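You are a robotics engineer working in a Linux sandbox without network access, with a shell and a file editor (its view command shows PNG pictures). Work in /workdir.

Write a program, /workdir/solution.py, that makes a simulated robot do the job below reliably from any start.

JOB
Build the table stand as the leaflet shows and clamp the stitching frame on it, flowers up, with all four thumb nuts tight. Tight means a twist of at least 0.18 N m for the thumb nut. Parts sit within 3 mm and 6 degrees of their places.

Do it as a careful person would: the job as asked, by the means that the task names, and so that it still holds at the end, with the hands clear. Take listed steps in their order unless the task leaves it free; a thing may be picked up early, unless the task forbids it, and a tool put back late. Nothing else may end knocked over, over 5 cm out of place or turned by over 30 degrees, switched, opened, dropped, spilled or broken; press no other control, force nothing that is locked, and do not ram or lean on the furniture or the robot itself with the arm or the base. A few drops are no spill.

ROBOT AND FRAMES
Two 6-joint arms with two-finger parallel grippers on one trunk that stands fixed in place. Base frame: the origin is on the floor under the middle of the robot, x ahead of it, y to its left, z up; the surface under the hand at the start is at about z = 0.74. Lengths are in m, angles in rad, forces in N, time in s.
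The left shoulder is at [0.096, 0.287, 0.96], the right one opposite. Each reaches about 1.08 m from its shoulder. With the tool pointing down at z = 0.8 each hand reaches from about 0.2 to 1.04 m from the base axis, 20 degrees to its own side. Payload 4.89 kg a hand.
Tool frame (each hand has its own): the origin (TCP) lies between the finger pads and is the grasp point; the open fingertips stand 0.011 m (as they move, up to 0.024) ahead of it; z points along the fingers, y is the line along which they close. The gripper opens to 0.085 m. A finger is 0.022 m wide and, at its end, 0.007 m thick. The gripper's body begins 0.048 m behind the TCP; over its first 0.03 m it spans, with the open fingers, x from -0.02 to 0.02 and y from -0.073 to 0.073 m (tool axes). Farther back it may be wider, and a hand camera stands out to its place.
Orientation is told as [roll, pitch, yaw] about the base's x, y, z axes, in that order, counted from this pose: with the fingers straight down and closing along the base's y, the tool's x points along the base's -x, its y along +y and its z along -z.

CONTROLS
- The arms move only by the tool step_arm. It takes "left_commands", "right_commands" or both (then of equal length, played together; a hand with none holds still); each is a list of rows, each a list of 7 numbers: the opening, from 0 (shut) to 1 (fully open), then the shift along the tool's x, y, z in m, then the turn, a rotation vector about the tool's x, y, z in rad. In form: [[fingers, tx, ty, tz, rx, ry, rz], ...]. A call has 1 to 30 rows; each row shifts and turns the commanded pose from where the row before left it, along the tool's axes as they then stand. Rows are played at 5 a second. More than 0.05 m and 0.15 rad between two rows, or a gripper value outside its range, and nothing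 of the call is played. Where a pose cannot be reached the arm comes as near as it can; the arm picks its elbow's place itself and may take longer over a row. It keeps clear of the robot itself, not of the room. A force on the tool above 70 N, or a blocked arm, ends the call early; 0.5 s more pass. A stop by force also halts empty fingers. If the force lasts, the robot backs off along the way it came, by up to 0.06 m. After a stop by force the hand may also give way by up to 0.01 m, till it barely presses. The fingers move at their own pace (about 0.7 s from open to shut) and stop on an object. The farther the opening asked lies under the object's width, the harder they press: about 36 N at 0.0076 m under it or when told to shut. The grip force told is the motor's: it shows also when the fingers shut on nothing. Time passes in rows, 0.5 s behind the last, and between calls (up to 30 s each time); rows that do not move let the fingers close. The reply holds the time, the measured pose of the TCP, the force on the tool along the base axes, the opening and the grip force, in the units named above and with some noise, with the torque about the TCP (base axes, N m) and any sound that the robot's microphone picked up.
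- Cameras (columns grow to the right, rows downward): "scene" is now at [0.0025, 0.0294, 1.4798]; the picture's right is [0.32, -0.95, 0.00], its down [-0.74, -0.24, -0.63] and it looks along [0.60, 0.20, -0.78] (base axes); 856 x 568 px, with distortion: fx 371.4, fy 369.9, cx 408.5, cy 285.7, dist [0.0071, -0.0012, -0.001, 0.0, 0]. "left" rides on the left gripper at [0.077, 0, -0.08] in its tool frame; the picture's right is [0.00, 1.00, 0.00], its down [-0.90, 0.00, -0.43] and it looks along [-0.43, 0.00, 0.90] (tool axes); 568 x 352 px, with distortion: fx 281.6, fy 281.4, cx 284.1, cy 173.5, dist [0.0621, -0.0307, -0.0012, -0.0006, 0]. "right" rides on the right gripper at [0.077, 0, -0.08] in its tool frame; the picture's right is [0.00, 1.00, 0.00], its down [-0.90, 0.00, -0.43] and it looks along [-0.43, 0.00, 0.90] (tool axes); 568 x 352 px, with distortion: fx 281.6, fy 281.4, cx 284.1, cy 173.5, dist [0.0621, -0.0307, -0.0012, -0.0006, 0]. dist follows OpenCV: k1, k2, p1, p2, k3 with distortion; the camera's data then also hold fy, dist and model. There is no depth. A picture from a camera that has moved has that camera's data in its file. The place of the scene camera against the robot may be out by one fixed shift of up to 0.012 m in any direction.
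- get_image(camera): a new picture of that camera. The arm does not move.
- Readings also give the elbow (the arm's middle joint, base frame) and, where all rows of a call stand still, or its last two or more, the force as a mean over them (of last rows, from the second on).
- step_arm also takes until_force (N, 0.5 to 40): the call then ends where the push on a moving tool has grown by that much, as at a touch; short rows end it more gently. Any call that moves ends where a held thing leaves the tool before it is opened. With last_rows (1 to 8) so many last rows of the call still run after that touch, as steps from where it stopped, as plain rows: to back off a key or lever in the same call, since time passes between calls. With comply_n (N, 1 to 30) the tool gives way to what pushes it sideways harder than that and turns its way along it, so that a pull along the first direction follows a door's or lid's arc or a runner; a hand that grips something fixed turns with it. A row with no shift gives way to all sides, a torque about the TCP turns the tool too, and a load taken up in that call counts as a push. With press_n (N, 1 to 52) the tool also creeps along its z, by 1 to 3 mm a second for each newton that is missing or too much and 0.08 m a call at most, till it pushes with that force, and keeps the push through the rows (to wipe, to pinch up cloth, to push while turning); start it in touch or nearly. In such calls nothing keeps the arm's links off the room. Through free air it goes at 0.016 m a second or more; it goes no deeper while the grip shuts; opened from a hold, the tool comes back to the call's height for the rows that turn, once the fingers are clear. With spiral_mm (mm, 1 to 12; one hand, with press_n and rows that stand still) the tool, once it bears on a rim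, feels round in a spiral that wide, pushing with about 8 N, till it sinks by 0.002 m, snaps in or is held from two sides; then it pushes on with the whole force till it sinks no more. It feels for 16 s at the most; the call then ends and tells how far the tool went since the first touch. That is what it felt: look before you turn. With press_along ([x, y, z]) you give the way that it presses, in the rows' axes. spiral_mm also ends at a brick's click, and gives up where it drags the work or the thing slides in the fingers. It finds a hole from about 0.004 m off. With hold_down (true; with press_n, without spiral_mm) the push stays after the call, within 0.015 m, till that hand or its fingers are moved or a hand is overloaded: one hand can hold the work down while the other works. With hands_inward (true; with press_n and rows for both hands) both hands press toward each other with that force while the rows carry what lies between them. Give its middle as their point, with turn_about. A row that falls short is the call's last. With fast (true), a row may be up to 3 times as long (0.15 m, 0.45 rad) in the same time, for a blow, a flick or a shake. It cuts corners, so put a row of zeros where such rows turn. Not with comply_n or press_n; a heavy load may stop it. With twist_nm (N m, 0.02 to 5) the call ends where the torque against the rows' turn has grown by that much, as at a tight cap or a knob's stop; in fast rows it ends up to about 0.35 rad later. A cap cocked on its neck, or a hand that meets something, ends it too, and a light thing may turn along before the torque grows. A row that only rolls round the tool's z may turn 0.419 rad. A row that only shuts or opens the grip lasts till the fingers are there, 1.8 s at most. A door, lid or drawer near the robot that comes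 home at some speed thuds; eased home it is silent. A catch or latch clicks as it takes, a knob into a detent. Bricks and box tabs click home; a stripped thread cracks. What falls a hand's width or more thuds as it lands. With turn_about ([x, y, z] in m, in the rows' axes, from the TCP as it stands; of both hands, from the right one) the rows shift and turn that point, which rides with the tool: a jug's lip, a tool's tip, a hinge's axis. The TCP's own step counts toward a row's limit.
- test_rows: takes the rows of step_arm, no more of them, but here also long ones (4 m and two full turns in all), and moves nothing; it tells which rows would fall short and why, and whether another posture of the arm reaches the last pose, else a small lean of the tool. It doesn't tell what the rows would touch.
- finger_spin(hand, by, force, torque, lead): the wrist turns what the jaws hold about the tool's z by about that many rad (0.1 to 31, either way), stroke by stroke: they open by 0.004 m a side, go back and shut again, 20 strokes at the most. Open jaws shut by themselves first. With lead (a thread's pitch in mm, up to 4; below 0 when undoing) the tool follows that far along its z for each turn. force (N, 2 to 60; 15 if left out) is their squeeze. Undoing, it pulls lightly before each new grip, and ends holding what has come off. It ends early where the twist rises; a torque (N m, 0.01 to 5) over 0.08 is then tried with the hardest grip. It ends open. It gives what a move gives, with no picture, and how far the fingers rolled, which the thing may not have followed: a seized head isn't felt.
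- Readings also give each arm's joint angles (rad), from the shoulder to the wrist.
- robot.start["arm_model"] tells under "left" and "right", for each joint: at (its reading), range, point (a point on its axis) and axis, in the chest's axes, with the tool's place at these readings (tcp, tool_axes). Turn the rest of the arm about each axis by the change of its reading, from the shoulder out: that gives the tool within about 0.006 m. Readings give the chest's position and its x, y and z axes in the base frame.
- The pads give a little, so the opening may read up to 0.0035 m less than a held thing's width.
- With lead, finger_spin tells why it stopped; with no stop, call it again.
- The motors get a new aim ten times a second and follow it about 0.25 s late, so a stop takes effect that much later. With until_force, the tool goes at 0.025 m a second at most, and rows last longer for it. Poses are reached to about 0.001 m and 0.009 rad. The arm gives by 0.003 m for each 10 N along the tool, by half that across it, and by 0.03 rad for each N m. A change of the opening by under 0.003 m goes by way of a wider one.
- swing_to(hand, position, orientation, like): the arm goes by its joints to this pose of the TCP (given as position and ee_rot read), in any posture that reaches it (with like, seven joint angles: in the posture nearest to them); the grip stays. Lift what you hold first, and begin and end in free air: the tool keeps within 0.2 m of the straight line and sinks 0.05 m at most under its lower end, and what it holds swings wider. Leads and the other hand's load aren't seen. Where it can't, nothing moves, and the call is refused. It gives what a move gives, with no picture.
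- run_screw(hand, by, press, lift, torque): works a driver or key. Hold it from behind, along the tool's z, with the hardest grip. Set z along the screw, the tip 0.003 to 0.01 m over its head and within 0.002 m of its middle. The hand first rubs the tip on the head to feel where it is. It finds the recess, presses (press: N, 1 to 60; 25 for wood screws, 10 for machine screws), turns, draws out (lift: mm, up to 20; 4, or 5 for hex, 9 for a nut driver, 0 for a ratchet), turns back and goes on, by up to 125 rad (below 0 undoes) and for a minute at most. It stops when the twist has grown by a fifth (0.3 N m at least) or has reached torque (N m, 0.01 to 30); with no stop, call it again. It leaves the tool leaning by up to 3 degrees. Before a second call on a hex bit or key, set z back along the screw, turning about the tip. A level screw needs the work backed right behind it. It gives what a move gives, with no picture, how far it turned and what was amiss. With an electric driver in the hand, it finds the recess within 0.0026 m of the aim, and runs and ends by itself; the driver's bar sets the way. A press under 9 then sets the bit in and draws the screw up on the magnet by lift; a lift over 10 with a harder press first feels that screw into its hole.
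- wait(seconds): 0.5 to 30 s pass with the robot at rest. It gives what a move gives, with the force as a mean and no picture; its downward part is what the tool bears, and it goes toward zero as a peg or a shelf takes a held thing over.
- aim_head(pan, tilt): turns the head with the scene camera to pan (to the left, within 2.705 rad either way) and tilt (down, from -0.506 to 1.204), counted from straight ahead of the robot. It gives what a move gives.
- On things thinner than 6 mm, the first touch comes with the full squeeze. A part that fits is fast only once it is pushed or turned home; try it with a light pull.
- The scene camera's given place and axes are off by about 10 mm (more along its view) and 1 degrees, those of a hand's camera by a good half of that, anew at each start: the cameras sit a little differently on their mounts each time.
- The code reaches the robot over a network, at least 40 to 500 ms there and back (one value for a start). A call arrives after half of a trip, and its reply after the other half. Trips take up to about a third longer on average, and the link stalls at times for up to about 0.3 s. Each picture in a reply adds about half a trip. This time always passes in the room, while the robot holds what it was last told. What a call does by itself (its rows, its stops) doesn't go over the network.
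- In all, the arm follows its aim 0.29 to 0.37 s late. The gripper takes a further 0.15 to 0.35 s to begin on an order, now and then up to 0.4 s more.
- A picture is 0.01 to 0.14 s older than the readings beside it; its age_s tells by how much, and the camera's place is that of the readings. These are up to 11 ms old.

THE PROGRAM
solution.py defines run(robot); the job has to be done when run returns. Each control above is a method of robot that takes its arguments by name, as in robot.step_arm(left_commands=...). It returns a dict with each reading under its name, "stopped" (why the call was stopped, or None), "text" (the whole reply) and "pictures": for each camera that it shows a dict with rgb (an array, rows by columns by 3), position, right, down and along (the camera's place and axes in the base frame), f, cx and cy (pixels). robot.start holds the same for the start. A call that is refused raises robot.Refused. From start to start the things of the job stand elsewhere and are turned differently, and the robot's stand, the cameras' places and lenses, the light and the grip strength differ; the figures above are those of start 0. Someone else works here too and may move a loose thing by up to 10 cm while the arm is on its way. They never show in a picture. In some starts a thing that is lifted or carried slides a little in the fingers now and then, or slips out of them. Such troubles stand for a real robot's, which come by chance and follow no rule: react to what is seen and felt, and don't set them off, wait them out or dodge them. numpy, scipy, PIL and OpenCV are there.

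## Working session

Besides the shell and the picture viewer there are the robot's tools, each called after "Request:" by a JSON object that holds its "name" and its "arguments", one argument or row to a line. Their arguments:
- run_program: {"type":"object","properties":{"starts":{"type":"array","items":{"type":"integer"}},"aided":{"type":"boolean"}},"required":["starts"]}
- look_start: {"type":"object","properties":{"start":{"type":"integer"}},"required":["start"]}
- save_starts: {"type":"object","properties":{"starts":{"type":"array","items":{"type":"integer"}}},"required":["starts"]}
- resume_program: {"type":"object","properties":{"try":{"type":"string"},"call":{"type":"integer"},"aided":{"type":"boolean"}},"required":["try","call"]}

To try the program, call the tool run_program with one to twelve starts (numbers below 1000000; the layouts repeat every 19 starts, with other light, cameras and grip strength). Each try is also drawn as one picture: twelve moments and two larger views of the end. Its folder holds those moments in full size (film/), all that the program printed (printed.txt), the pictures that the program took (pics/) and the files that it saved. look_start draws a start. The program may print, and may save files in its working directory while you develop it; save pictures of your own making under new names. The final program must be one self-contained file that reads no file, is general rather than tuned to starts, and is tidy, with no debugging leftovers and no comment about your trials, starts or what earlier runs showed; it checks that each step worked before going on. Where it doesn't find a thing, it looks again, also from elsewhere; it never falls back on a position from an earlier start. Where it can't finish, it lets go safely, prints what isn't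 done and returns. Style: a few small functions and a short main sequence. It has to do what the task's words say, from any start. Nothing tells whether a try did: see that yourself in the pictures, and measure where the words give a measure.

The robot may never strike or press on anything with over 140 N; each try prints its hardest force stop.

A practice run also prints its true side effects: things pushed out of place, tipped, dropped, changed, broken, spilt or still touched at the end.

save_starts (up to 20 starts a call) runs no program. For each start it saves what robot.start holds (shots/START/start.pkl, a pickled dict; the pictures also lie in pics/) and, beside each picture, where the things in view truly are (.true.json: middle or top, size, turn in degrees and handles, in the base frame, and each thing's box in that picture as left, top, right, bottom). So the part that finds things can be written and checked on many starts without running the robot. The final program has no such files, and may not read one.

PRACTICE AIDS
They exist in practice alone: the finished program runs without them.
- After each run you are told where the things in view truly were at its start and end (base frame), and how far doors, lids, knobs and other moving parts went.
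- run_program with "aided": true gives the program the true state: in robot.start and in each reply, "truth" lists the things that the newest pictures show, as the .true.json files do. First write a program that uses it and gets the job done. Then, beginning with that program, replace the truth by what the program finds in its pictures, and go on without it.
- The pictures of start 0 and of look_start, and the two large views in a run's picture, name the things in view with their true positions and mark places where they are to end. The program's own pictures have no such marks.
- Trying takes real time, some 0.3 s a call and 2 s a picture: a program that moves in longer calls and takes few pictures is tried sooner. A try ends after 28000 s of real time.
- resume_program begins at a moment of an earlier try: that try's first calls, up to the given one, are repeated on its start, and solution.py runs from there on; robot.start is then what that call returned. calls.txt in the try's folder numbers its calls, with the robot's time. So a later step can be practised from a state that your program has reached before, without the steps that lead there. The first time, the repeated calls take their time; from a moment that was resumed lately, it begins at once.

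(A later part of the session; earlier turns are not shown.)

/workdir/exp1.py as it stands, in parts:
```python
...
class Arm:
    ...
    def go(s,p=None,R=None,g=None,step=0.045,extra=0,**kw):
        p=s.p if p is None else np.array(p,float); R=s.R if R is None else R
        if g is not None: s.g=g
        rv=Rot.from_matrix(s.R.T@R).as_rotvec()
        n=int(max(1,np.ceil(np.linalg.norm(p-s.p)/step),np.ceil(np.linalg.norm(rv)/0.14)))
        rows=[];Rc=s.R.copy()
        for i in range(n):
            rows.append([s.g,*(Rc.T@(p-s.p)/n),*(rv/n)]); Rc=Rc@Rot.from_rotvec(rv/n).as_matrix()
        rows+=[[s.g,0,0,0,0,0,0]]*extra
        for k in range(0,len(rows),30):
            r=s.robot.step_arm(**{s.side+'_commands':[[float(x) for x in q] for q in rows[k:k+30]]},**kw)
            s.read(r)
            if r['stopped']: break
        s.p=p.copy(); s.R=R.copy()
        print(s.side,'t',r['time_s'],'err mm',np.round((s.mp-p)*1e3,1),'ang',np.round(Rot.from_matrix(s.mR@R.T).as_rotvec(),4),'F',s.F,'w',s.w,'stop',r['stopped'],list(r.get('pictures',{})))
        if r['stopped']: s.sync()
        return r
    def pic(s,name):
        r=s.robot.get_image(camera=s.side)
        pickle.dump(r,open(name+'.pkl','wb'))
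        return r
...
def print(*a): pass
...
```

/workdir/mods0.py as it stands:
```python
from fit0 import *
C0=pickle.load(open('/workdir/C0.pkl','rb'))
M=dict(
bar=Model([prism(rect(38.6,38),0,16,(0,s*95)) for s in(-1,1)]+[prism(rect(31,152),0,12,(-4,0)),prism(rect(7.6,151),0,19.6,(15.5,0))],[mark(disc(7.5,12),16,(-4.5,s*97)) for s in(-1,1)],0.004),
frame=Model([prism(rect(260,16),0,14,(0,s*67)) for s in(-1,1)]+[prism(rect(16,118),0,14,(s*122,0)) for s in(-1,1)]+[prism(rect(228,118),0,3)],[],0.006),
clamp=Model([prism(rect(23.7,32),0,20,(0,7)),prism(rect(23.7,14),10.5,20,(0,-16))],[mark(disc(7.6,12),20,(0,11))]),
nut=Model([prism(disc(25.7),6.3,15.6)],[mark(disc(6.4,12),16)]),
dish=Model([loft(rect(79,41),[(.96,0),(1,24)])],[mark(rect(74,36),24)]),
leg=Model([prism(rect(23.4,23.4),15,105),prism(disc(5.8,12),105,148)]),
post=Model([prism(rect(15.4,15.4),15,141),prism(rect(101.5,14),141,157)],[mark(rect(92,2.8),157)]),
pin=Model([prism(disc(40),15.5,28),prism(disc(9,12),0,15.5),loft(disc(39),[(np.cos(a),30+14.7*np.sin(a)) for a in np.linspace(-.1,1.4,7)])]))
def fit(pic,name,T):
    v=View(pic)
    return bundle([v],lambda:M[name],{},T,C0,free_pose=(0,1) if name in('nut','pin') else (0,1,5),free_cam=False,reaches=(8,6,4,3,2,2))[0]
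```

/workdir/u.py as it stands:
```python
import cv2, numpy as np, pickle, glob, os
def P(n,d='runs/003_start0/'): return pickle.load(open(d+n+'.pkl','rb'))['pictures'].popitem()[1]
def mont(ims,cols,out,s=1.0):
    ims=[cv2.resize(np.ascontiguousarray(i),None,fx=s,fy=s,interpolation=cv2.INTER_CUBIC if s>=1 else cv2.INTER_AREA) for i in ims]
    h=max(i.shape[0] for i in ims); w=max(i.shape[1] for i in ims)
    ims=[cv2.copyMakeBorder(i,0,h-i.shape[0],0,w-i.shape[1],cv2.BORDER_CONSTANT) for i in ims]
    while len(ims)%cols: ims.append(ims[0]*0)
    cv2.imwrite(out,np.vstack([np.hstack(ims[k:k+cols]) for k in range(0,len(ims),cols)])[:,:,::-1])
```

Request:
{"name": "run_program", "arguments": {
  "starts": [0]
}}

```text
start 0: the program ran to its end; ended at 1124 s after 339 calls; force stops 0; side effects: none; picture: runs/006_start0/film.png
truly, at the start (base frame, m): stand board middle [0.631, 0.26, 0.751], turned -90.0 degrees; stand leg middle [0.7, 0.043, 0.819], turned -93.0 degrees; toe clamp middle [0.435, 0.227, 0.75], turned 1.0 degrees; stand leg middle [0.696, -0.024, 0.819], turned -93.0 degrees; toe clamp middle [0.457, 0.011, 0.75], turned 134.0 degrees; stand leg middle [0.692, -0.09, 0.819], turned -93.0 degrees; toe clamp middle [0.611, 0.064, 0.75], turned 176.0 degrees; stand leg middle [0.689, -0.157, 0.819], turned -93.0 degrees; toe clamp middle [0.443, -0.068, 0.75], turned -149.0 degrees; side bar middle [0.717, 0.621, 0.75], turned 44.0 degrees; side bar middle [0.839, 0.361, 0.75], turned 7.0 degrees; stitching frame middle [0.518, 0.57, 0.747], turned -87.0 degrees; needle dish middle [0.53, -0.08, 0.752], turned 158.0 degrees; pincushion middle [0.834, 0.148, 0.762], turned 87.0 degrees; chart post middle [0.781,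 0.015, 0.823], turned -90.0 degrees; stitch chart card middle [0.779, -0.12, 0.78], turned -90.0 degrees
truly, at the end (base frame, m): stand board middle [0.631, 0.26, 0.751], turned -90.0 degrees; stand leg middle [0.728, 0.375, 0.821], turned -91.0 degrees; toe clamp middle [0.546, 0.374, 0.862], turned 89.0 degrees; stand leg middle [0.732, 0.143, 0.822], turned -90.0 degrees; toe clamp middle [0.705, 0.137, 0.886], turned -101.0 degrees; stand leg middle [0.534, 0.375, 0.821], turned -90.0 degrees; toe clamp middle [0.515, 0.352, 0.774], turned -100.0 degrees; stand leg middle [0.532, 0.145, 0.821], turned -90.0 degrees; toe clamp middle [0.718, 0.375, 0.862], turned -91.0 degrees; side bar middle [0.635, 0.418, 0.759], turned 91.0 degrees; side bar middle [0.639, 0.133, 0.883], turned -89.0 degrees; stitching frame middle [0.634, 0.273, 0.769], turned -88.0 degrees; needle dish middle [0.519, 0.299, 0.768], turned -90.0 degrees; pincushion middle [0.519, 0.205, 0.771], turned 87.0 degrees; chart post middle [0.753, 0.26, 0.825], turned -90.0 degrees; stitch chart card middle [0.663, 0.265, 0.771], turned -82.0 degrees
```

```bash
cd /workdir; cat runs/006_start0/log.txt | tr -s ' ' | sed 's/array//g'
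```

```text
dish found (([530.66, -79.53, 739.1 ]), ([ 0. , 0. , 157.89])) w 0.0419 35.7 F [-0.4 -1. 0.5] miss [1.4 0. 0.7]
 F lifted [ 0.9 0.2 -1.2] [-0.03, 0.0, 0.01]
 above [ 0. -0.9 8.9]
 in [-0.2 -0. 0.1] [-0.4 0.1 0.9] 3.1 (['the left tool went since the first touch: [-0.0003, 0.0003, -0.005]', 'stopped in row 1 (left hand): it sank and bears again, or is held from two sides; the commanded pose is now the measured one'], 'stopped in row 1 (left hand): it sank and bears again, or is held from two sides; the commanded pose is now the measured one')
pin found (([835.84, 148.38, 739.1 ]), ([ 0., 0., -90.])) w 0.04 35.9 F [ 0.3 -0.5 0.7] miss [ 0.7 0.8 -0.8]
 F lifted [0. 0.7 0.3] [-0.05, 0.04, 0.02]
 above [-0.1 2.2 16.5]
 in [ 0.6 -0.3 2.1] [ 0.5 -0.5 0.8] 5.3 (['the left tool went since the first touch: [0.0005, -0.0023, -0.0125]', 'stopped in row 1 (left hand): it sank and bears again, or is held from two sides; the commanded pose is now the measured one'], 'stopped in row 1 (left hand): it sank and bears again, or is held from two sides; the commanded pose is now the measured one')
leg0 found (([700.46, 43.13, 744.1 ]), ([ -0. , -0. , -92.53])) w 0.0241 36.1 F [ 0.7 0. -0.5] miss [ 0.6 0.8 -0.2]
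 F lifted [ 0.3 -0.6 0.3] [0.02, -0.01, 0.02]
 above [-0.4 -0.6 18.2]
 in [ 1.7 0.6 -0.5] [-5. -2.1 9.3] 18.7 (['the left tool went since the first touch: [0.0016, 0.0006, -0.0005]'], None)
leg1 found (([696.73, -24. , 744.1 ]), ([ -0. , -0. , -93.41])) w 0.024 35.8 F [ 0.1 -0.3 -0.5] miss [ 2.7 3.1 -6.2]
 F lifted [-0.2 -0.5 -0.3] [-0.01, 0.03, 0.02]
 above [ 1.4 0.2 13.8]
 in [-0. -0.1 -0.2] [ 0.3 -0.4 1.1] 4.9 (['the left tool went since the first touch: [-0.0014, -0.0004, -0.014]', 'stopped in row 1 (left hand): it sank and bears again, or is held from two sides; the commanded pose is now the measured one'], 'stopped in row 1 (left hand): it sank and bears again, or is held from two sides; the commanded pose is now the measured one')
leg2 found (([693.31, -87.94, 744.1 ]), ([ -0. , -0. , -92.52])) w 0.024 36.0 F [0. 0.4 0.7] miss [0.1 0.4 0.5]
 F lifted [0. 0.4 0.5] [0.0, 0.0, -0.04]
 above [-0.4 1.9 16.8]
 in [-0.2 0.7 0.3] [-0.9 -0.4 0.6] 4.6 (['the left tool went since the first touch: [0.0003, -0.0009, -0.0131]', 'stopped in row 1 (left hand): it sank and bears again, or is held from two sides; the commanded pose is now the measured one'], 'stopped in row 1 (left hand): it sank and bears again, or is held from two sides; the commanded pose is now the measured one')
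leg3 found (([ 689.54, -154.91, 744.1 ]), ([ -0. , -0. , -93.11])) w 0.0241 35.2 F [ 0.1 -0.3 0.4] miss [ 0.1 -1. 0.6]
 F lifted [ 0.9 1. -0.6] [0.0, 0.03, 0.02]
 above [-0.5 0.1 17.4]
 in [ 0.5 -2.3 -0.3] [-2.6 6.2 8.8] 18.6 (['the left tool went since the first touch: [0.001, -0.0021, -0.0006]'], None)
bar0 found (([840. , 360.78, 739.1 ]), ([0. , 0. , 6.63])) w 0.0391 33.5 F [-3.1 0.1 9.9] miss [-1. -0.3 -4. ]
 F lifted [ 0.2 0. -1.5] [-0.02, -0.02, 0.01]
 above [ 0.1 -0.3 44.6]
 in [ 2.3 -1. 28.3] [ 0. -0.2 6.7] 19.8 (['the left tool went since the first touch: [0.0026, -0.001, -0.005]'], None)
bar1 found (([716.91, 621.28, 739.1 ]), ([ 0. , 0. , 44.39])) w 0.0389 35.3 F [-0.3 -0.9 1.1] miss [ 6.4 -1.3 -1.4]
 F lifted [ 0.4 -0.4 -0.4] [-0.04, 0.01, 0.01]
 above [ 3.3 -0. 42.9]
 in [ 3.4 -2.7 43.1] [0. 0.5 7.5] 17.4 (['the left tool went since the first touch: [0.0, -0.0027, 0.0001]'], None)
frame found (([518.48, 571.33, 739.1 ]), ([ 0. , 0. , -86.82])) w 0.0157 35.7 F [0.7 0.1 7.4] miss [-4.5 -1.4 -2.9]
 F lifted [ 0.3 -0.6 -1.2] [-0.06, -0.07, 0.01]
 above [2.4 0.5 8.7]
 in [ 3.2 2.1 -34.7] [-0.5 3.5 8.2] 24.2 (['the left tool went since the first touch: [0.0004, 0.0013, -0.0064]'], None)
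clamp0 found (([435.66, 226.63, 739.1 ]), ([0. , 0. , 1.41])) w 0.0242 35.7 F [ 0.5 -0.7 0. ] miss [-0. 0.5 -3.1]
 F lifted [ 0.4 -0.4 0.1] [0.03, 0.0, 0.01]
 above [ 0.5 -0.9 28.1]
 in [ 2.6 -2.6 -15.4] [-1.8 1.3 7.9] 20.4 (['the left tool went since the first touch: [0.0019, -0.0014, 0.0003]'], None)
clamp1 found (([612.07, 65.02, 739.1 ]), ([ 0. , 0. , 176.63])) w 0.0237 36.2 F [ 0.3 -0.7 0.6] miss [ 6.5 0.1 10.6]
 F lifted [ 0.3 -0.2 0.1] [0.03, 0.01, 0.01]
 above [ 4.9 -0. 32.8]
 in [ 7.1 -0. 32.5] [-2.4 0.8 7.8] 17.0 (['the left tool went since the first touch: [0.0022, 0.0001, -0.0005]'], None)
clamp2 found (([457.39, 10.79, 739.1 ]), ([ 0. , 0. , 134.04])) w 0.0242 35.6 F [-0.2 0. 0.6] miss [ 1.9 -1.9 -3. ]
 F lifted [-0.3 -0.9 0.2] [0.02, 0.01, 0.0]
 above [ 1.1 3.2 27.8]
 in [ 2.9 4.9 27.2] [ 0.3 -0.1 8.5] 17.6 (['the left tool went since the first touch: [0.0014, 0.0018, -0.0004]'], None)
clamp3 found (([444.08, -67.82, 739.1 ]), ([ -0. , -0. , -149.09])) w 0.0241 35.5 F [-0.5 0.2 -0.1] miss [ 0.3 0.2 -3.1]
 F lifted [ 0.1 -0.6 -0.4] [0.02, -0.03, 0.0]
 above [ 0. 0.5 27.2]
 in [ 0.9 -2.4 -15.6] [-1.7 2.1 7.5] 20.0 (['the left tool went since the first touch: [0.0008, -0.0028, 0.0003]'], None)
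nut0 found (([452.7 , 169.78, 739.1 ]), ([ 0., 0., -90.])) w 0.0254 35.9 F [-0.6 0.2 0.1] miss [ 1.4 -5.2 -2.7]
 F lifted [-0.1 0. -0.9] [0.0, 0.01, -0.01]
 above [-0.9 -2.8 9.1]
 in [ 1.7 -3. 7. ] [ 1.2 -0.2 5.1] 17.5 (['the left tool went since the first touch: [0.0027, -0.0004, 0.0002]'], None)
 spin [ 0.2 -0.8 3.6] [-0.4 -0.4 0. ] 0.0384 65.6 (['fingers rolled: 18.151', 'strokes: 7'], None)
 spin [0.8 0.5 2.7] [0.3 0.7 0.1] 0.0384 62.5 (['fingers rolled: 15.708', 'strokes: 6'], None)
nut1 found (([452.14, 69.41, 739.1 ]), ([ 0., 0., -90.])) w 0.0256 36.0 F [-0.3 -0.4 -0.2] miss [-1.6 -0.4 0.5]
 F lifted [-0.3 -0.2 -0.6] [-0.01, 0.01, 0.02]
 above [ 1.3 -0.3 18.4]
 in [ 3.9 -2.3 18.4] [0.1 0.1 6.1] 17.0 (['the left tool went since the first touch: [0.0023, -0.0021, -0.0002]'], None)
 spin [ 4.4 -8.2 27. ] [ 0.5 -0.7 0.7] 0.0389 65.2 (['fingers rolled: 18.675', 'strokes: 7'], None)
 spin [ 2.5 -9.6 26.5] [0.2 0.3 0. ] 0.0 30.1 (['heard: thud', 'fingers rolled: 3.142', 'strokes: 2', 'stopped: the grip shut on nothing'], 'the grip shut on nothing')
nut2 found (([ 506.1 , -157.93, 739.1 ]), ([ 0., 0., -90.])) w 0.0258 36.4 F [0.5 1.3 0.5] miss [-0.1 0.2 -0.4]
 F lifted [ 1. 0.3 -0.6] [0.02, 0.01, 0.0]
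 above [ 0.6 0.3 11.3]
 in [2.3 1.3 5.9] [-0.7 1.1 6.4] 17.5 (['the left tool went since the first touch: [0.001, 0.0007, -0.0025]'], None)
 spin [ 3.9 -0.5 3.7] [ 0.2 0.2 -0.5] 0.0 21.5 (['heard: thud', 'fingers rolled: 2.793', 'strokes: 2', 'stopped: the grip shut on nothing'], 'the grip shut on nothing')
 spin [ 3.9 -0.5 3.7] [ 1.6 0.1 -0.5] 0.0 2.1 (['fingers rolled: 0.0', 'strokes: 0', 'stopped: the jaws are shut, and hold nothing'], 'the jaws are shut, and hold nothing')
nut3 found (([614.94, -9.41, 739.1 ]), ([ 0., 0., -90.])) w 0.0255 35.8 F [0.3 1.1 0. ] miss [-1.2 -1. -0.3]
 F lifted [-0.7 -0.3 -0.6] [-0.01, 0.0, 0.03]
 above [-2. -0.1 9.6]
 in [1.5 0.9 5.2] [-1.3 -1.1 5.2] 17.5 (['the left tool went since the first touch: [0.0022, 0.0009, -0.001]'], None)
 spin [ 0.4 -0.8 3.6] [-0.3 -1. -0.3] 0.0384 65.2 (['fingers rolled: 18.151', 'strokes: 7'], None)
 spin [ 0.2 -0.2 1.2] [0.7 0.3 0.4] 0.0389 62.7 (['fingers rolled: 15.708', 'strokes: 6'], None)
post found (([782.12, 14.94, 744.1 ]), ([ 0. , 0. , -89.98])) w 0.0141 35.7 F [ 0.6 -0.1 0.2] miss [-0. -0.5 -1. ]
 F lifted [-0.3 0.3 -0.2] [0.0, -0.02, -0.02]
 above [-0.4 -0.2 16.3]
 in [ 1.6 0. -0.7] [-2.4 -0.1 5.2] 18.6 (['the left tool went since the first touch: [0.0021, 0.0006, -0.0007]'], None)
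card found (([ 779.8, -119.7, 747.1]), ([ 0., 0., -90.])) w 0.0014 29.3 F [ 0.7 -0.3 0.3] miss [ 2.7 17.4 -4.3]
 F lifted [-0.8 -0.1 0. ] [0.0, -0.05, 0.0]
 above [-56.2 11.3 -27.4]
 in [ -55.8 11.1 -107. ] [ 0.3 -0.6 -0.1] 24.8 (['the left tool went since the first touch: [-0.0004, 0.0004, -0.0014]'], None)
```

```bash
cd /workdir
python3 -c "
from u import *
d='runs/006_start0/'
mont([P(n,d)['rgb'][::-1,::-1] for n in 'dishb pinb leg1d bar0b bar0c bar0d frameb clamp0b nut0c nut0d postb cardb'.split()],3,'v/a.png')
import os
L=sorted((os.path.getmtime(f),os.path.basename(f)) for f in glob.glob(d+'*.pkl'))
print(' '.join('%s:%d'%(n[:-4],t-L[0][0]) for t,n in L))
"; tr '\n' ';' < runs/006_start0/calls.txt | sed 's/step_arm//g; s/ s //g' | cut -c1-900
```

```text
disha:0 dishb:11 dishc:18 dishd:27 pina:37 pinb:48 pinc:55 pind:69 leg0a:76 leg0b:88 leg0c:96 leg0d:135 leg1a:142 leg1b:152 leg1c:161 leg1d:178 leg2a:185 leg2b:199 leg2c:209 leg2d:224 leg3a:231 leg3b:244 leg3c:255 leg3d:305 bar0a:314 bar0b:327 bar0c:336 bar0d:394 bar1a:401 bar1b:413 bar1c:419 bar1d:469 framea:475 frameb:489 framec:496 framed:565 clamp0a:571 clamp0b:583 clamp0c:589 clamp0d:651 clamp1a:660 clamp1b:674 clamp1c:682 clamp1d:734 clamp2a:742 clamp2b:754 clamp2c:765 clamp2d:830 clamp3a:837 clamp3b:847 clamp3c:855 clamp3d:917 nut0a:924 nut0b:937 nut0c:942 nut0d:1212 nut1a:1218 nut1b:1227 nut1c:1232 nut1d:1399 nut2a:1404 nut2b:1411 nut2c:1415 nut2d:1482 nut3a:1487 nut3b:1494 nut3c:1500 nut3d:1684 posta:1690 postb:1697 postc:1701 postd:1739 cardb:1749 cardc:1753 cardd:1787
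1 2.3;2 3.1;3 7.1;4 9.2;5 9.2get_image;6 10.6;7 12.3;8 14.3;9 16.0;10 17.7;11 17.7get_image;12 21.2;13 22.9;14 22.9get_image;15 26.0;16 27.2;17 28.9;18 29.0get_image;19 32.1;20 33.5;21 36.0;22 37.5;23 37.5get_image;24 38.9;25 40.5;26 42.6;27 44.3;28 45.9;29 46.0get_image;30 48.3;31 50.0;32 50.0get_image;33 55.3;34 56.6;35 58.2;36 58.3get_image;37 59.6;38 62.3;39 64.2;40 64.3get_image;41 65.6;42 67.3;43 68.7;44 70.4;45 72.5;46 72.5get_image;47 74.8;48 77.3;49 77.3get_image;50 96.0;51 97.7;52 99.4;53 99.4get_image;54 101.1;55 103.6;56 104.7;57 104.7get_image;58 106.1;59 107.7;60 109.0;61 110.7;62 112.7;63 112.8get_image;64 115.1;65 117.6;66 117.7get_image;67 122.5;68 124.9;69 126.5;70 126.6get_image;71 127.7;72 130.4;73 132.3;74 132.4get_image;75 133.8;76 135.4;77 136.9;78 138.5;79 140.6;80 140.7get_image;81 143.7;82 146.2;83 146.2get_image;84 150.8;85 152.0;86 153.7;87 153.7get_image;88 1
```

View /workdir/v/a.png

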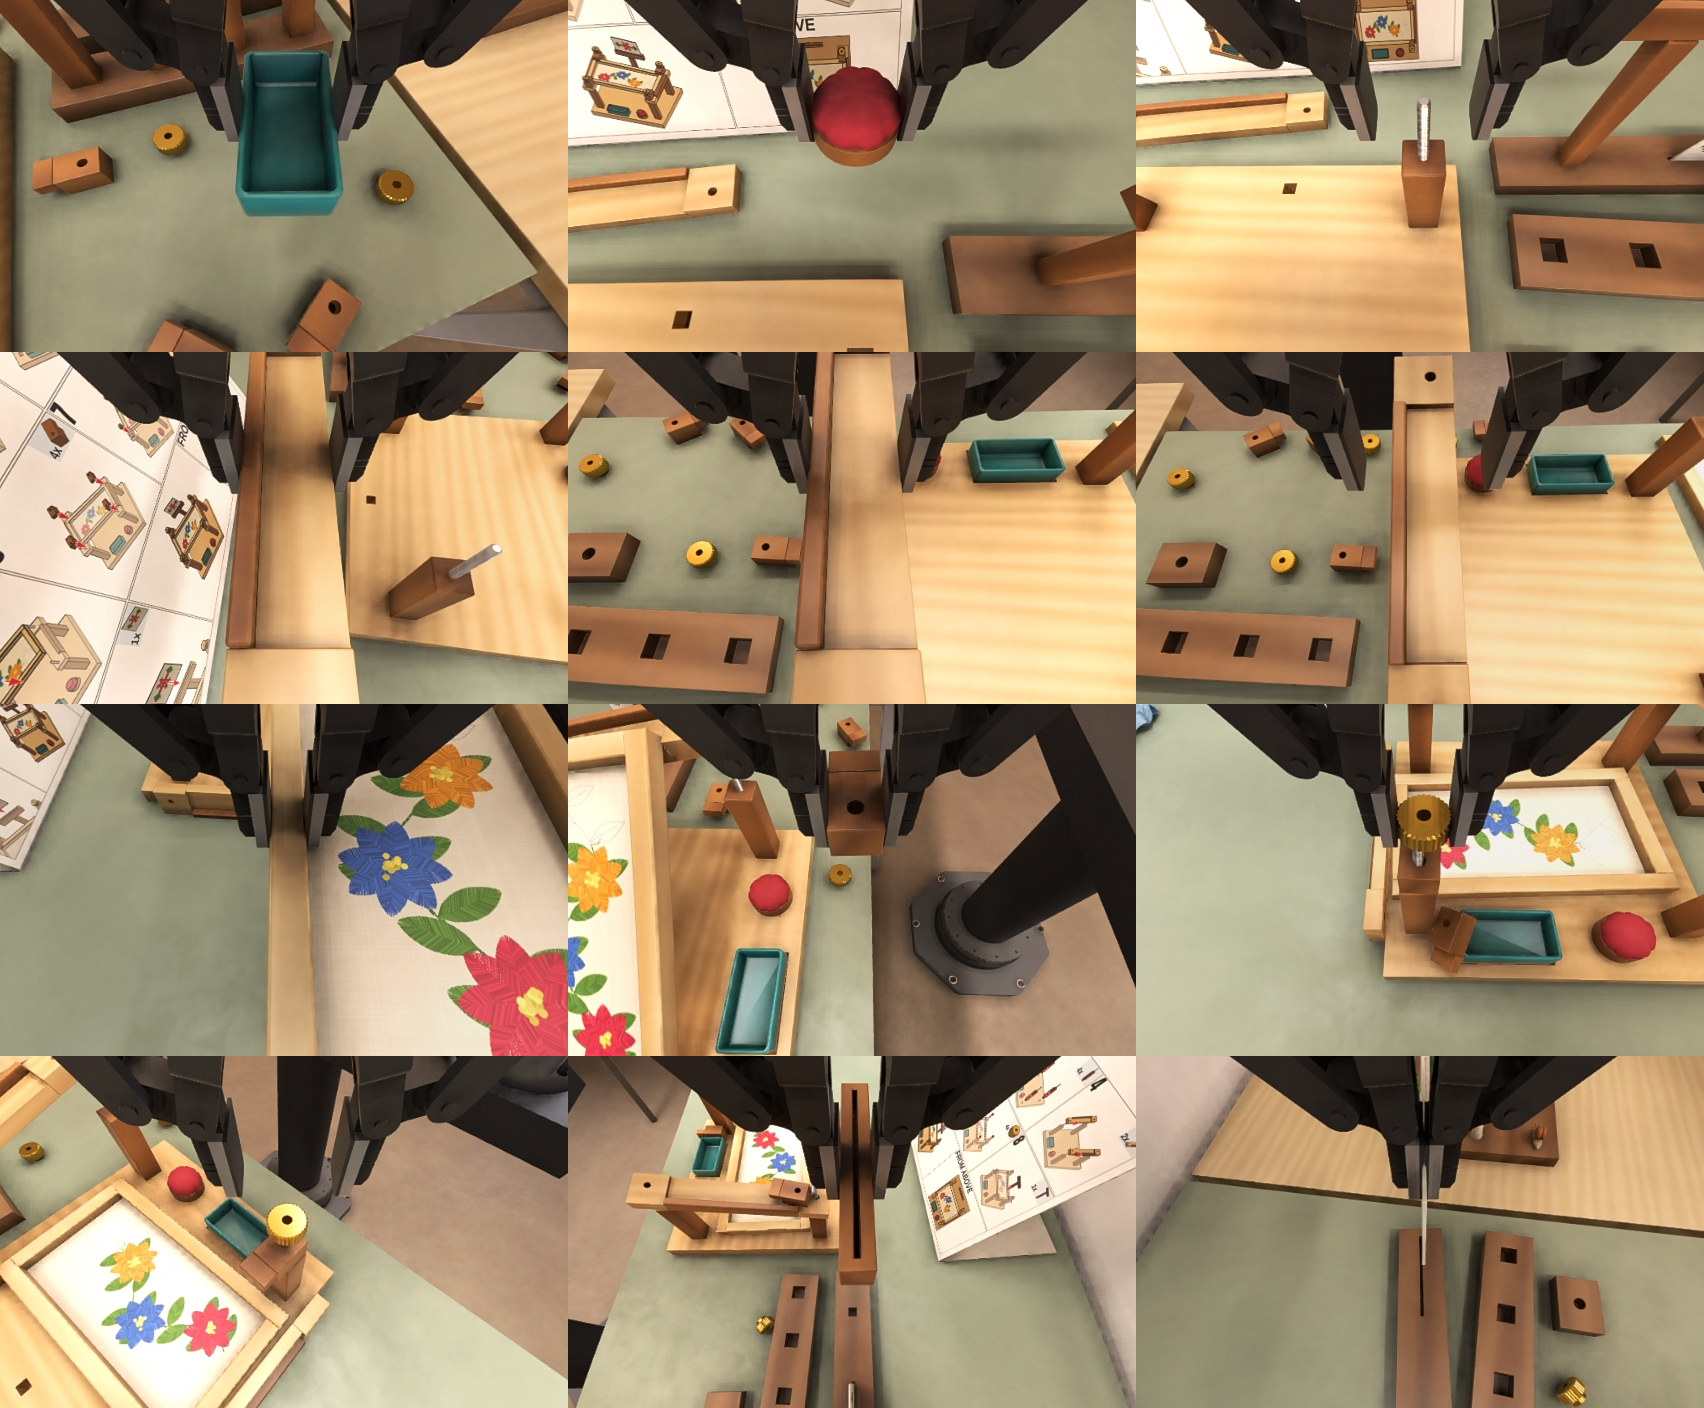

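```bash
cd /workdir; mkdir -p src
cat > src/a_geometry.py <<'EOF'
import itertools

import cv2
import numpy as np
from scipy.spatial.transform import Rotation

inv, norm = np.linalg.inv, np.linalg.norm
UP = np.array([0.0, 0.0, 1.0])
TABLE = 0.74


# ---------------------------------------------------------------- poses

def pose(place=(0, 0, 0), turn=(0, 0, 0)):
    """4 x 4 matrix of a place (m) and a rotation vector (rad)."""
    T = np.eye(4)
    T[:3, :3], T[:3, 3] = Rotation.from_rotvec(turn).as_matrix(), place
    return T


def mm(x=0, y=0, z=0, yaw=0):
    """Pose from millimetres and degrees about z."""
    return pose(np.array([x, y, z]) / 1000, UP * np.radians(yaw))


def turn_of(T):
    return Rotation.from_matrix(T[:3, :3]).as_rotvec()


def carry(T, points):
    """Points carried by one pose or by a stack of poses."""
    return points @ np.swapaxes(T[..., :3, :3], -1, -2) + T[..., None, :3, 3]


def shifted(T, by):
    T = T.copy()
    T[:3, 3] += by
    return T


def unit(v):
    return v / (norm(v, axis=-1, keepdims=True) + 1e-12)


def wrap(angle):
    return (angle + np.pi) % (2 * np.pi) - np.pi


def level(heading):
    return np.array([np.cos(heading), np.sin(heading), 0.0])


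DOWN = pose(turn=(0, np.pi, 0))
EOF
cat > exp2.py <<'EOF'
import pickle
def frame_of(pic):
    T=np.eye(4); T[:3,:3]=Rotation.from_matrix(np.array([pic['right'],pic['down'],pic['along']]).T).as_matrix(); T[:3,3]=pic['position']; return T
class Arm:
    def __init__(s,robot,side):
        s.robot,s.side,s.sign=robot,side,1 if side=='left' else -1
        s.foot=np.add(robot.start['chest position'],robot.start['arm_model'][side]['point'][0])
        s.note(robot.start); s.aim=s.tool; s.opening=0.085
        s.mount=inv(s.tool)@frame_of(robot.start['pictures'][side])
    def note(s,r):
        s.tool=pose(r[s.side+'_position'],Rotation.from_euler('xyz',r[s.side+'_ee_rot']).as_rotvec())@DOWN
    def wrist(s,T):
        z=T[:3,2]; w=T[:3,3]-0.242*z-s.foot
        az=np.arctan2(w[1],w[0])+s.sign*np.arcsin(0.134/max(norm(w[:2]),0.14))
        n=level(az+np.pi/2); out=unit(np.cross(z,n))
        return 0.817-norm(w-0.1*out+s.sign*0.134*n), np.arctan2(-T[:3,0]@np.cross(out,z),-T[:3,0]@out), az
    def coords(s,T):
        axis=np.cross(-UP,T[:3,2]); lean=unit(axis)*np.arctan2(norm(axis),-T[2,2])
        yaw=turn_of(pose(turn=-lean)@T@DOWN)[2]; _,roll,az=s.wrist(T)
        return np.r_[T[:3,3],lean[:2],az+roll+wrap(yaw-az-roll)]
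    def go(s,T):
        a,b=s.coords(s.aim),s.coords(T)
        n=int(max(norm((b-a)[:3])/0.048,(norm((b-a)[3:5])**2+(b-a)[5]**2)**.5/0.13))+1
        rows=[]
        for c in np.linspace(a,b,n+1)[1:]:
            N=pose(c[:3],(*c[3:5],0))@pose(turn=UP*c[5])@DOWN; d=inv(s.aim)@N; s.aim=N
            rows.append([s.opening/0.085,*d[:3,3].tolist(),*turn_of(d).tolist()])
        rows.append([s.opening/0.085]+[0]*6)
        for k in range(0,len(rows),30):
            r=s.robot.step_arm(**{s.side+'_commands':rows[k:k+30]}); s.note(r)
        e=norm(s.tool[:3,3]-T[:3,3])
        if e>0.004 or r['stopped']: print(s.side,'miss',e,s.wrist(T),r['stopped'])
    def eye(s,eye,target,heading):
        along=unit(np.subtract(target,eye)); right=unit(np.cross(level(heading),along))
        T=np.eye(4); T[:3,:3]=np.array([right,np.cross(along,right),along]).T; T[:3,3]=eye
        return T@inv(s.mount)
def run(robot):
    L,R=Arm(robot,'left'),Arm(robot,'right'); out=[]
    def snap(A,tag):
        r=robot.get_image(camera=A.side); out.append((tag,A.side,r['pictures'][A.side],r.get('truth')))
    park=lambda A: A.go(pose((0.36,A.sign*0.66,1.08))@DOWN)
    B=np.array([t for t in robot.start['truth'] if t['name']=='stand board'][0]['centre'])
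    for A,O,spots in ((L,R,[(0.47,0.58,.02),(0.68,0.58,.15),(0.68,0.25,.15),(0.47,0.25,.02)]),(R,L,[(0.45,-0.25,.02),(0.68,-0.25,.15),(0.68,-0.02,.15),(0.45,-0.02,.02)])):
        park(O)
        for x,y,d in spots:
            A.go(A.eye((x,y,1.15),(x+d,y,TABLE),0)); snap(A,'survey')
        toward=unit((A.foot-B)*[1,1,0]); az=np.arctan2(-toward[1],-toward[0])
        for h,back in ((-1.9,0.12),(-0.6,0.2),(0.6,0.06),(1.9,0.12)):
            for k in np.arange(0,0.4,0.02):
                T=A.eye(B+toward*k-back*level(az+h)+UP*0.31,B+toward*k*0.3-0.02*level(az+h),az+h)
                if A.wrist(T)[0]>0.02: break
            A.go(T); snap(A,'calib')
    pickle.dump((out,robot.start),open('survey.pkl','wb'))
EOF
cat src/a_geometry.py exp2.py > solution.py
```

```text
(no output)
```

Request:
{"name": "run_program", "arguments": {
  "starts": [1,3,8,13],
  "aided": true
}}

```text
start 1: the program ran to its end; ended at 51 s after 34 calls; force stops 0; side effects: none; picture: runs/007_start1/film.png
truly, at the start (base frame, m): stand board middle [0.583, 0.162, 0.751], turned -91.0 degrees; stand leg middle [0.66, -0.053, 0.819], turned -94.0 degrees; toe clamp middle [0.578, -0.106, 0.75], turned -126.0 degrees; stand leg middle [0.656, -0.12, 0.819], turned -94.0 degrees; toe clamp middle [0.405, 0.004, 0.75], turned 1.0 degrees; stand leg middle [0.652, -0.185, 0.819], turned -94.0 degrees; toe clamp middle [0.49, -0.121, 0.75], turned 114.0 degrees; stand leg middle [0.647, -0.252, 0.819], turned -94.0 degrees; toe clamp middle [0.46, -0.253, 0.75], turned 126.0 degrees; side bar middle [0.639, 0.475, 0.75], turned -1.0 degrees; side bar middle [0.82, 0.429, 0.75], turned 35.0 degrees; stitching frame middle [0.496, 0.475, 0.747], turned -89.0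 degrees; needle dish middle [0.554, -0.312, 0.752], turned -164.0 degrees; pincushion middle [0.553, -0.128, 0.763], turned 162.0 degrees; chart post middle [0.731, -0.085, 0.823], turned -90.0 degrees; stitch chart card middle [0.729, -0.22, 0.78], turned -90.0 degrees
truly, at the end (base frame, m): stand board middle [0.583, 0.162, 0.751], turned -91.0 degrees; stand leg middle [0.66, -0.053, 0.819], turned -94.0 degrees; toe clamp middle [0.578, -0.106, 0.75], turned -126.0 degrees; stand leg middle [0.656, -0.12, 0.819], turned -94.0 degrees; toe clamp middle [0.405, 0.004, 0.75], turned 1.0 degrees; stand leg middle [0.652, -0.185, 0.819], turned -94.0 degrees; toe clamp middle [0.49, -0.121, 0.75], turned 114.0 degrees; toe clamp middle [0.46, -0.253, 0.75], turned 126.0 degrees; side bar middle [0.639, 0.475, 0.75], turned -1.0 degrees; side bar middle [0.82, 0.429, 0.75], turned 35.0 degrees; stitching frame middle [0.496, 0.475, 0.747], turned -89.0 degrees; pincushion middle [0.553, -0.128, 0.763], turned 162.0 degrees; chart post middle [0.731, -0.085, 0.823], turned -90.0 degrees; stitch chart card middle [0.729, -0.22, 0.78], turned -90.0 degrees; thumb nut middle [0.391, 0.154, 0.748], turned -113.0 degrees; thumb nut middle [0.475, -0.185, 0.748], turned -161.0 degrees
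left miss 0.004121892769104978 (np.float64(0.37131799250617037), np.float64(-1.0312568836798044), np.float64(1.0312568836798044)) None

start 3: the program ran to its end; ended at 51 s after 34 calls; force stops 0; side effects: none; picture: runs/007_start3/film.png
truly, at the start (base frame, m): stand board middle [0.68, 0.306, 0.751], turned -93.0 degrees; stand leg middle [0.703, 0.083, 0.819], turned -89.0 degrees; toe clamp middle [0.518, 0.106, 0.75], turned -95.0 degrees; stand leg middle [0.705, 0.016, 0.819], turned -89.0 degrees; toe clamp middle [0.564, -0.03, 0.75], turned -147.0 degrees; stand leg middle [0.707, -0.05, 0.819], turned -89.0 degrees; toe clamp middle [0.489, 0.167, 0.75], turned 30.0 degrees; stand leg middle [0.709, -0.117, 0.819], turned -89.0 degrees; toe clamp middle [0.627, -0.106, 0.75], turned -103.0 degrees; side bar middle [0.666, 0.619, 0.75], turned 176.0 degrees; side bar middle [0.902, 0.582, 0.75], turned 123.0 degrees; stitching frame middle [0.532, 0.621, 0.747], turned -96.0 degrees; needle dish middle [0.618, 0.069, 0.752], turned -81.0 degrees; pincushion middle [0.629, -0.03, 0.769], turned 101.0 degrees; chart post middle [0.808, 0.054, 0.823], turned -88.0 degrees; stitch chart card middle [0.811, -0.081, 0.78], turned -88.0 degrees
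truly, at the end (base frame, m): stand board middle [0.68, 0.306, 0.751], turned -93.0 degrees; stand leg middle [0.703, 0.083, 0.819], turned -89.0 degrees; toe clamp middle [0.518, 0.106, 0.75], turned -95.0 degrees; stand leg middle [0.705, 0.016, 0.819], turned -89.0 degrees; toe clamp middle [0.564, -0.03, 0.75], turned -147.0 degrees; stand leg middle [0.707, -0.05, 0.819], turned -89.0 degrees; toe clamp middle [0.489, 0.167, 0.75], turned 30.0 degrees; stand leg middle [0.709, -0.117, 0.819], turned -89.0 degrees; side bar middle [0.666, 0.619, 0.75], turned 176.0 degrees; side bar middle [0.902, 0.582, 0.75], turned 123.0 degrees; stitching frame middle [0.532, 0.621, 0.747], turned -96.0 degrees; needle dish middle [0.618, 0.069, 0.752], turned -81.0 degrees; pincushion middle [0.629, -0.03, 0.769], turned 101.0 degrees; chart post middle [0.808, 0.054, 0.823], turned -88.0 degrees; stitch chart card middle [0.811, -0.081, 0.78], turned -88.0 degrees; thumb nut middle [0.451, 0.413, 0.748], turned 6.0 degrees

start 8: the program ran to its end; ended at 57 s after 34 calls; force stops 0; side effects: none; picture: runs/007_start8/film.png
truly, at the start (base frame, m): stand board middle [0.546, 0.116, 0.751], turned -92.0 degrees; stand leg middle [0.647, -0.112, 0.819], turned -90.0 degrees; toe clamp middle [0.552, -0.138, 0.75], turned -127.0 degrees; stand leg middle [0.647, -0.179, 0.819], turned -90.0 degrees; toe clamp middle [0.843, -0.222, 0.75], turned 174.0 degrees; stand leg middle [0.646, -0.245, 0.819], turned -90.0 degrees; toe clamp middle [0.573, -0.327, 0.75], turned -160.0 degrees; stand leg middle [0.646, -0.312, 0.819], turned -90.0 degrees; toe clamp middle [0.416, -0.36, 0.75], turned 46.0 degrees; side bar middle [0.647, 0.431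, 0.75], turned -4.0 degrees; side bar middle [0.833, 0.453, 0.75], turned -90.0 degrees; stitching frame middle [0.505, 0.44, 0.747], turned -89.0 degrees; needle dish middle [0.809, 0.022, 0.752], turned 104.0 degrees; pincushion middle [0.807, -0.143, 0.762], turned 76.0 degrees; chart post middle [0.731, -0.135, 0.823], turned -90.0 degrees; stitch chart card middle [0.729, -0.27, 0.78], turned -90.0 degrees
truly, at the end (base frame, m): stand board middle [0.546, 0.116, 0.751], turned -92.0 degrees; stand leg middle [0.647, -0.112, 0.819], turned -90.0 degrees; toe clamp middle [0.552, -0.138, 0.75], turned -127.0 degrees; stand leg middle [0.647, -0.179, 0.819], turned -90.0 degrees; toe clamp middle [0.843, -0.222, 0.75], turned 174.0 degrees; stand leg middle [0.646, -0.245, 0.819], turned -90.0 degrees; toe clamp middle [0.573, -0.327, 0.75], turned -160.0 degrees; stand leg middle [0.646, -0.312, 0.819], turned -90.0 degrees; toe clamp middle [0.416, -0.36, 0.75], turned 46.0 degrees; side bar middle [0.647, 0.431, 0.75], turned -4.0 degrees; side bar middle [0.833, 0.453, 0.75], turned -90.0 degrees; stitching frame middle [0.505, 0.44, 0.747], turned -89.0 degrees; needle dish middle [0.809, 0.022, 0.752], turned 104.0 degrees; pincushion middle [0.807, -0.143, 0.762], turned 76.0 degrees; chart post middle [0.731, -0.135, 0.823], turned -90.0 degrees; stitch chart card middle [0.729, -0.27, 0.78], turned -90.0 degrees

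start 13: the program ran to its end; ended at 69 s after 34 calls; force stops 0; side effects: none; picture: runs/007_start13/film.png
truly, at the start (base frame, m): stand board middle [0.687, 0.217, 0.751], turned -91.0 degrees; stand leg middle [0.755, 0.005, 0.819], turned -89.0 degrees; toe clamp middle [0.56, 0.027, 0.75], turned 33.0 degrees; stand leg middle [0.756, -0.062, 0.819], turned -89.0 degrees; toe clamp middle [0.684, 0.041, 0.75], turned -90.0 degrees; stand leg middle [0.758, -0.128, 0.819], turned -89.0 degrees; toe clamp middle [0.582, -0.095, 0.75], turned 89.0 degrees; stand leg middle [0.759, -0.195, 0.819], turned -89.0 degrees; toe clamp middle [0.499, 0.035, 0.75], turned -151.0 degrees; side bar middle [0.729, 0.51, 0.75], turned 1.0 degrees; side bar middle [0.911, 0.543, 0.75], turned -108.0 degrees; stitching frame middle [0.594, 0.517, 0.747], turned -90.0 degrees; needle dish middle [0.669, -0.048, 0.752], turned -106.0 degrees; pincushion middle [0.976, -0.065, 0.762], turned -90.0 degrees; chart post middle [0.833, -0.022, 0.823], turned -90.0 degrees; stitch chart card middle [0.831, -0.157, 0.78], turned -90.0 degrees
truly, at the end (base frame, m): stand board middle [0.687, 0.217, 0.751], turned -91.0 degrees; stand leg middle [0.755, 0.005, 0.819], turned -89.0 degrees; toe clamp middle [0.56, 0.027, 0.75], turned 33.0 degrees; stand leg middle [0.756, -0.062, 0.819], turned -89.0 degrees; toe clamp middle [0.684, 0.041, 0.75], turned -90.0 degrees; stand leg middle [0.758, -0.128, 0.819], turned -89.0 degrees; toe clamp middle [0.582, -0.095, 0.75], turned 89.0 degrees; stand leg middle [0.759, -0.195, 0.819], turned -89.0 degrees; toe clamp middle [0.499, 0.035, 0.75], turned -151.0 degrees; side bar middle [0.729, 0.51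, 0.75], turned 1.0 degrees; side bar middle [0.911, 0.543, 0.75], turned -108.0 degrees; stitching frame middle [0.594, 0.517, 0.747], turned -90.0 degrees; needle dish middle [0.669, -0.048, 0.752], turned -106.0 degrees; pincushion middle [0.976, -0.065, 0.762], turned -90.0 degrees; chart post middle [0.833, -0.022, 0.823], turned -90.0 degrees; stitch chart card middle [0.831, -0.157, 0.78], turned -90.0 degrees
```

```bash
cd /workdir; ls -l --time-style=full-iso runs/*/survey.pkl; python3 -c "
from u import *
o,s=pickle.load(open(glob.glob('runs/*start8/survey.pkl')[0],'rb'))
mont([p['rgb'][::-1,::-1] for t,a,p,_ in o],4,'v/a.png',0.8)"
```

```text
-rw-r--r-- 1 agent agent 12306432 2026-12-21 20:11:50.174339445 +0000 runs/007_start1/survey.pkl
-rw-r--r-- 1 agent agent 12306424 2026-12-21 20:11:58.134339719 +0000 runs/007_start13/survey.pkl
-rw-r--r-- 1 agent agent 12306420 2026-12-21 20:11:50.862339469 +0000 runs/007_start3/survey.pkl
-rw-r--r-- 1 agent agent 12306417 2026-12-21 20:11:54.858339607 +0000 runs/007_start8/survey.pkl
```

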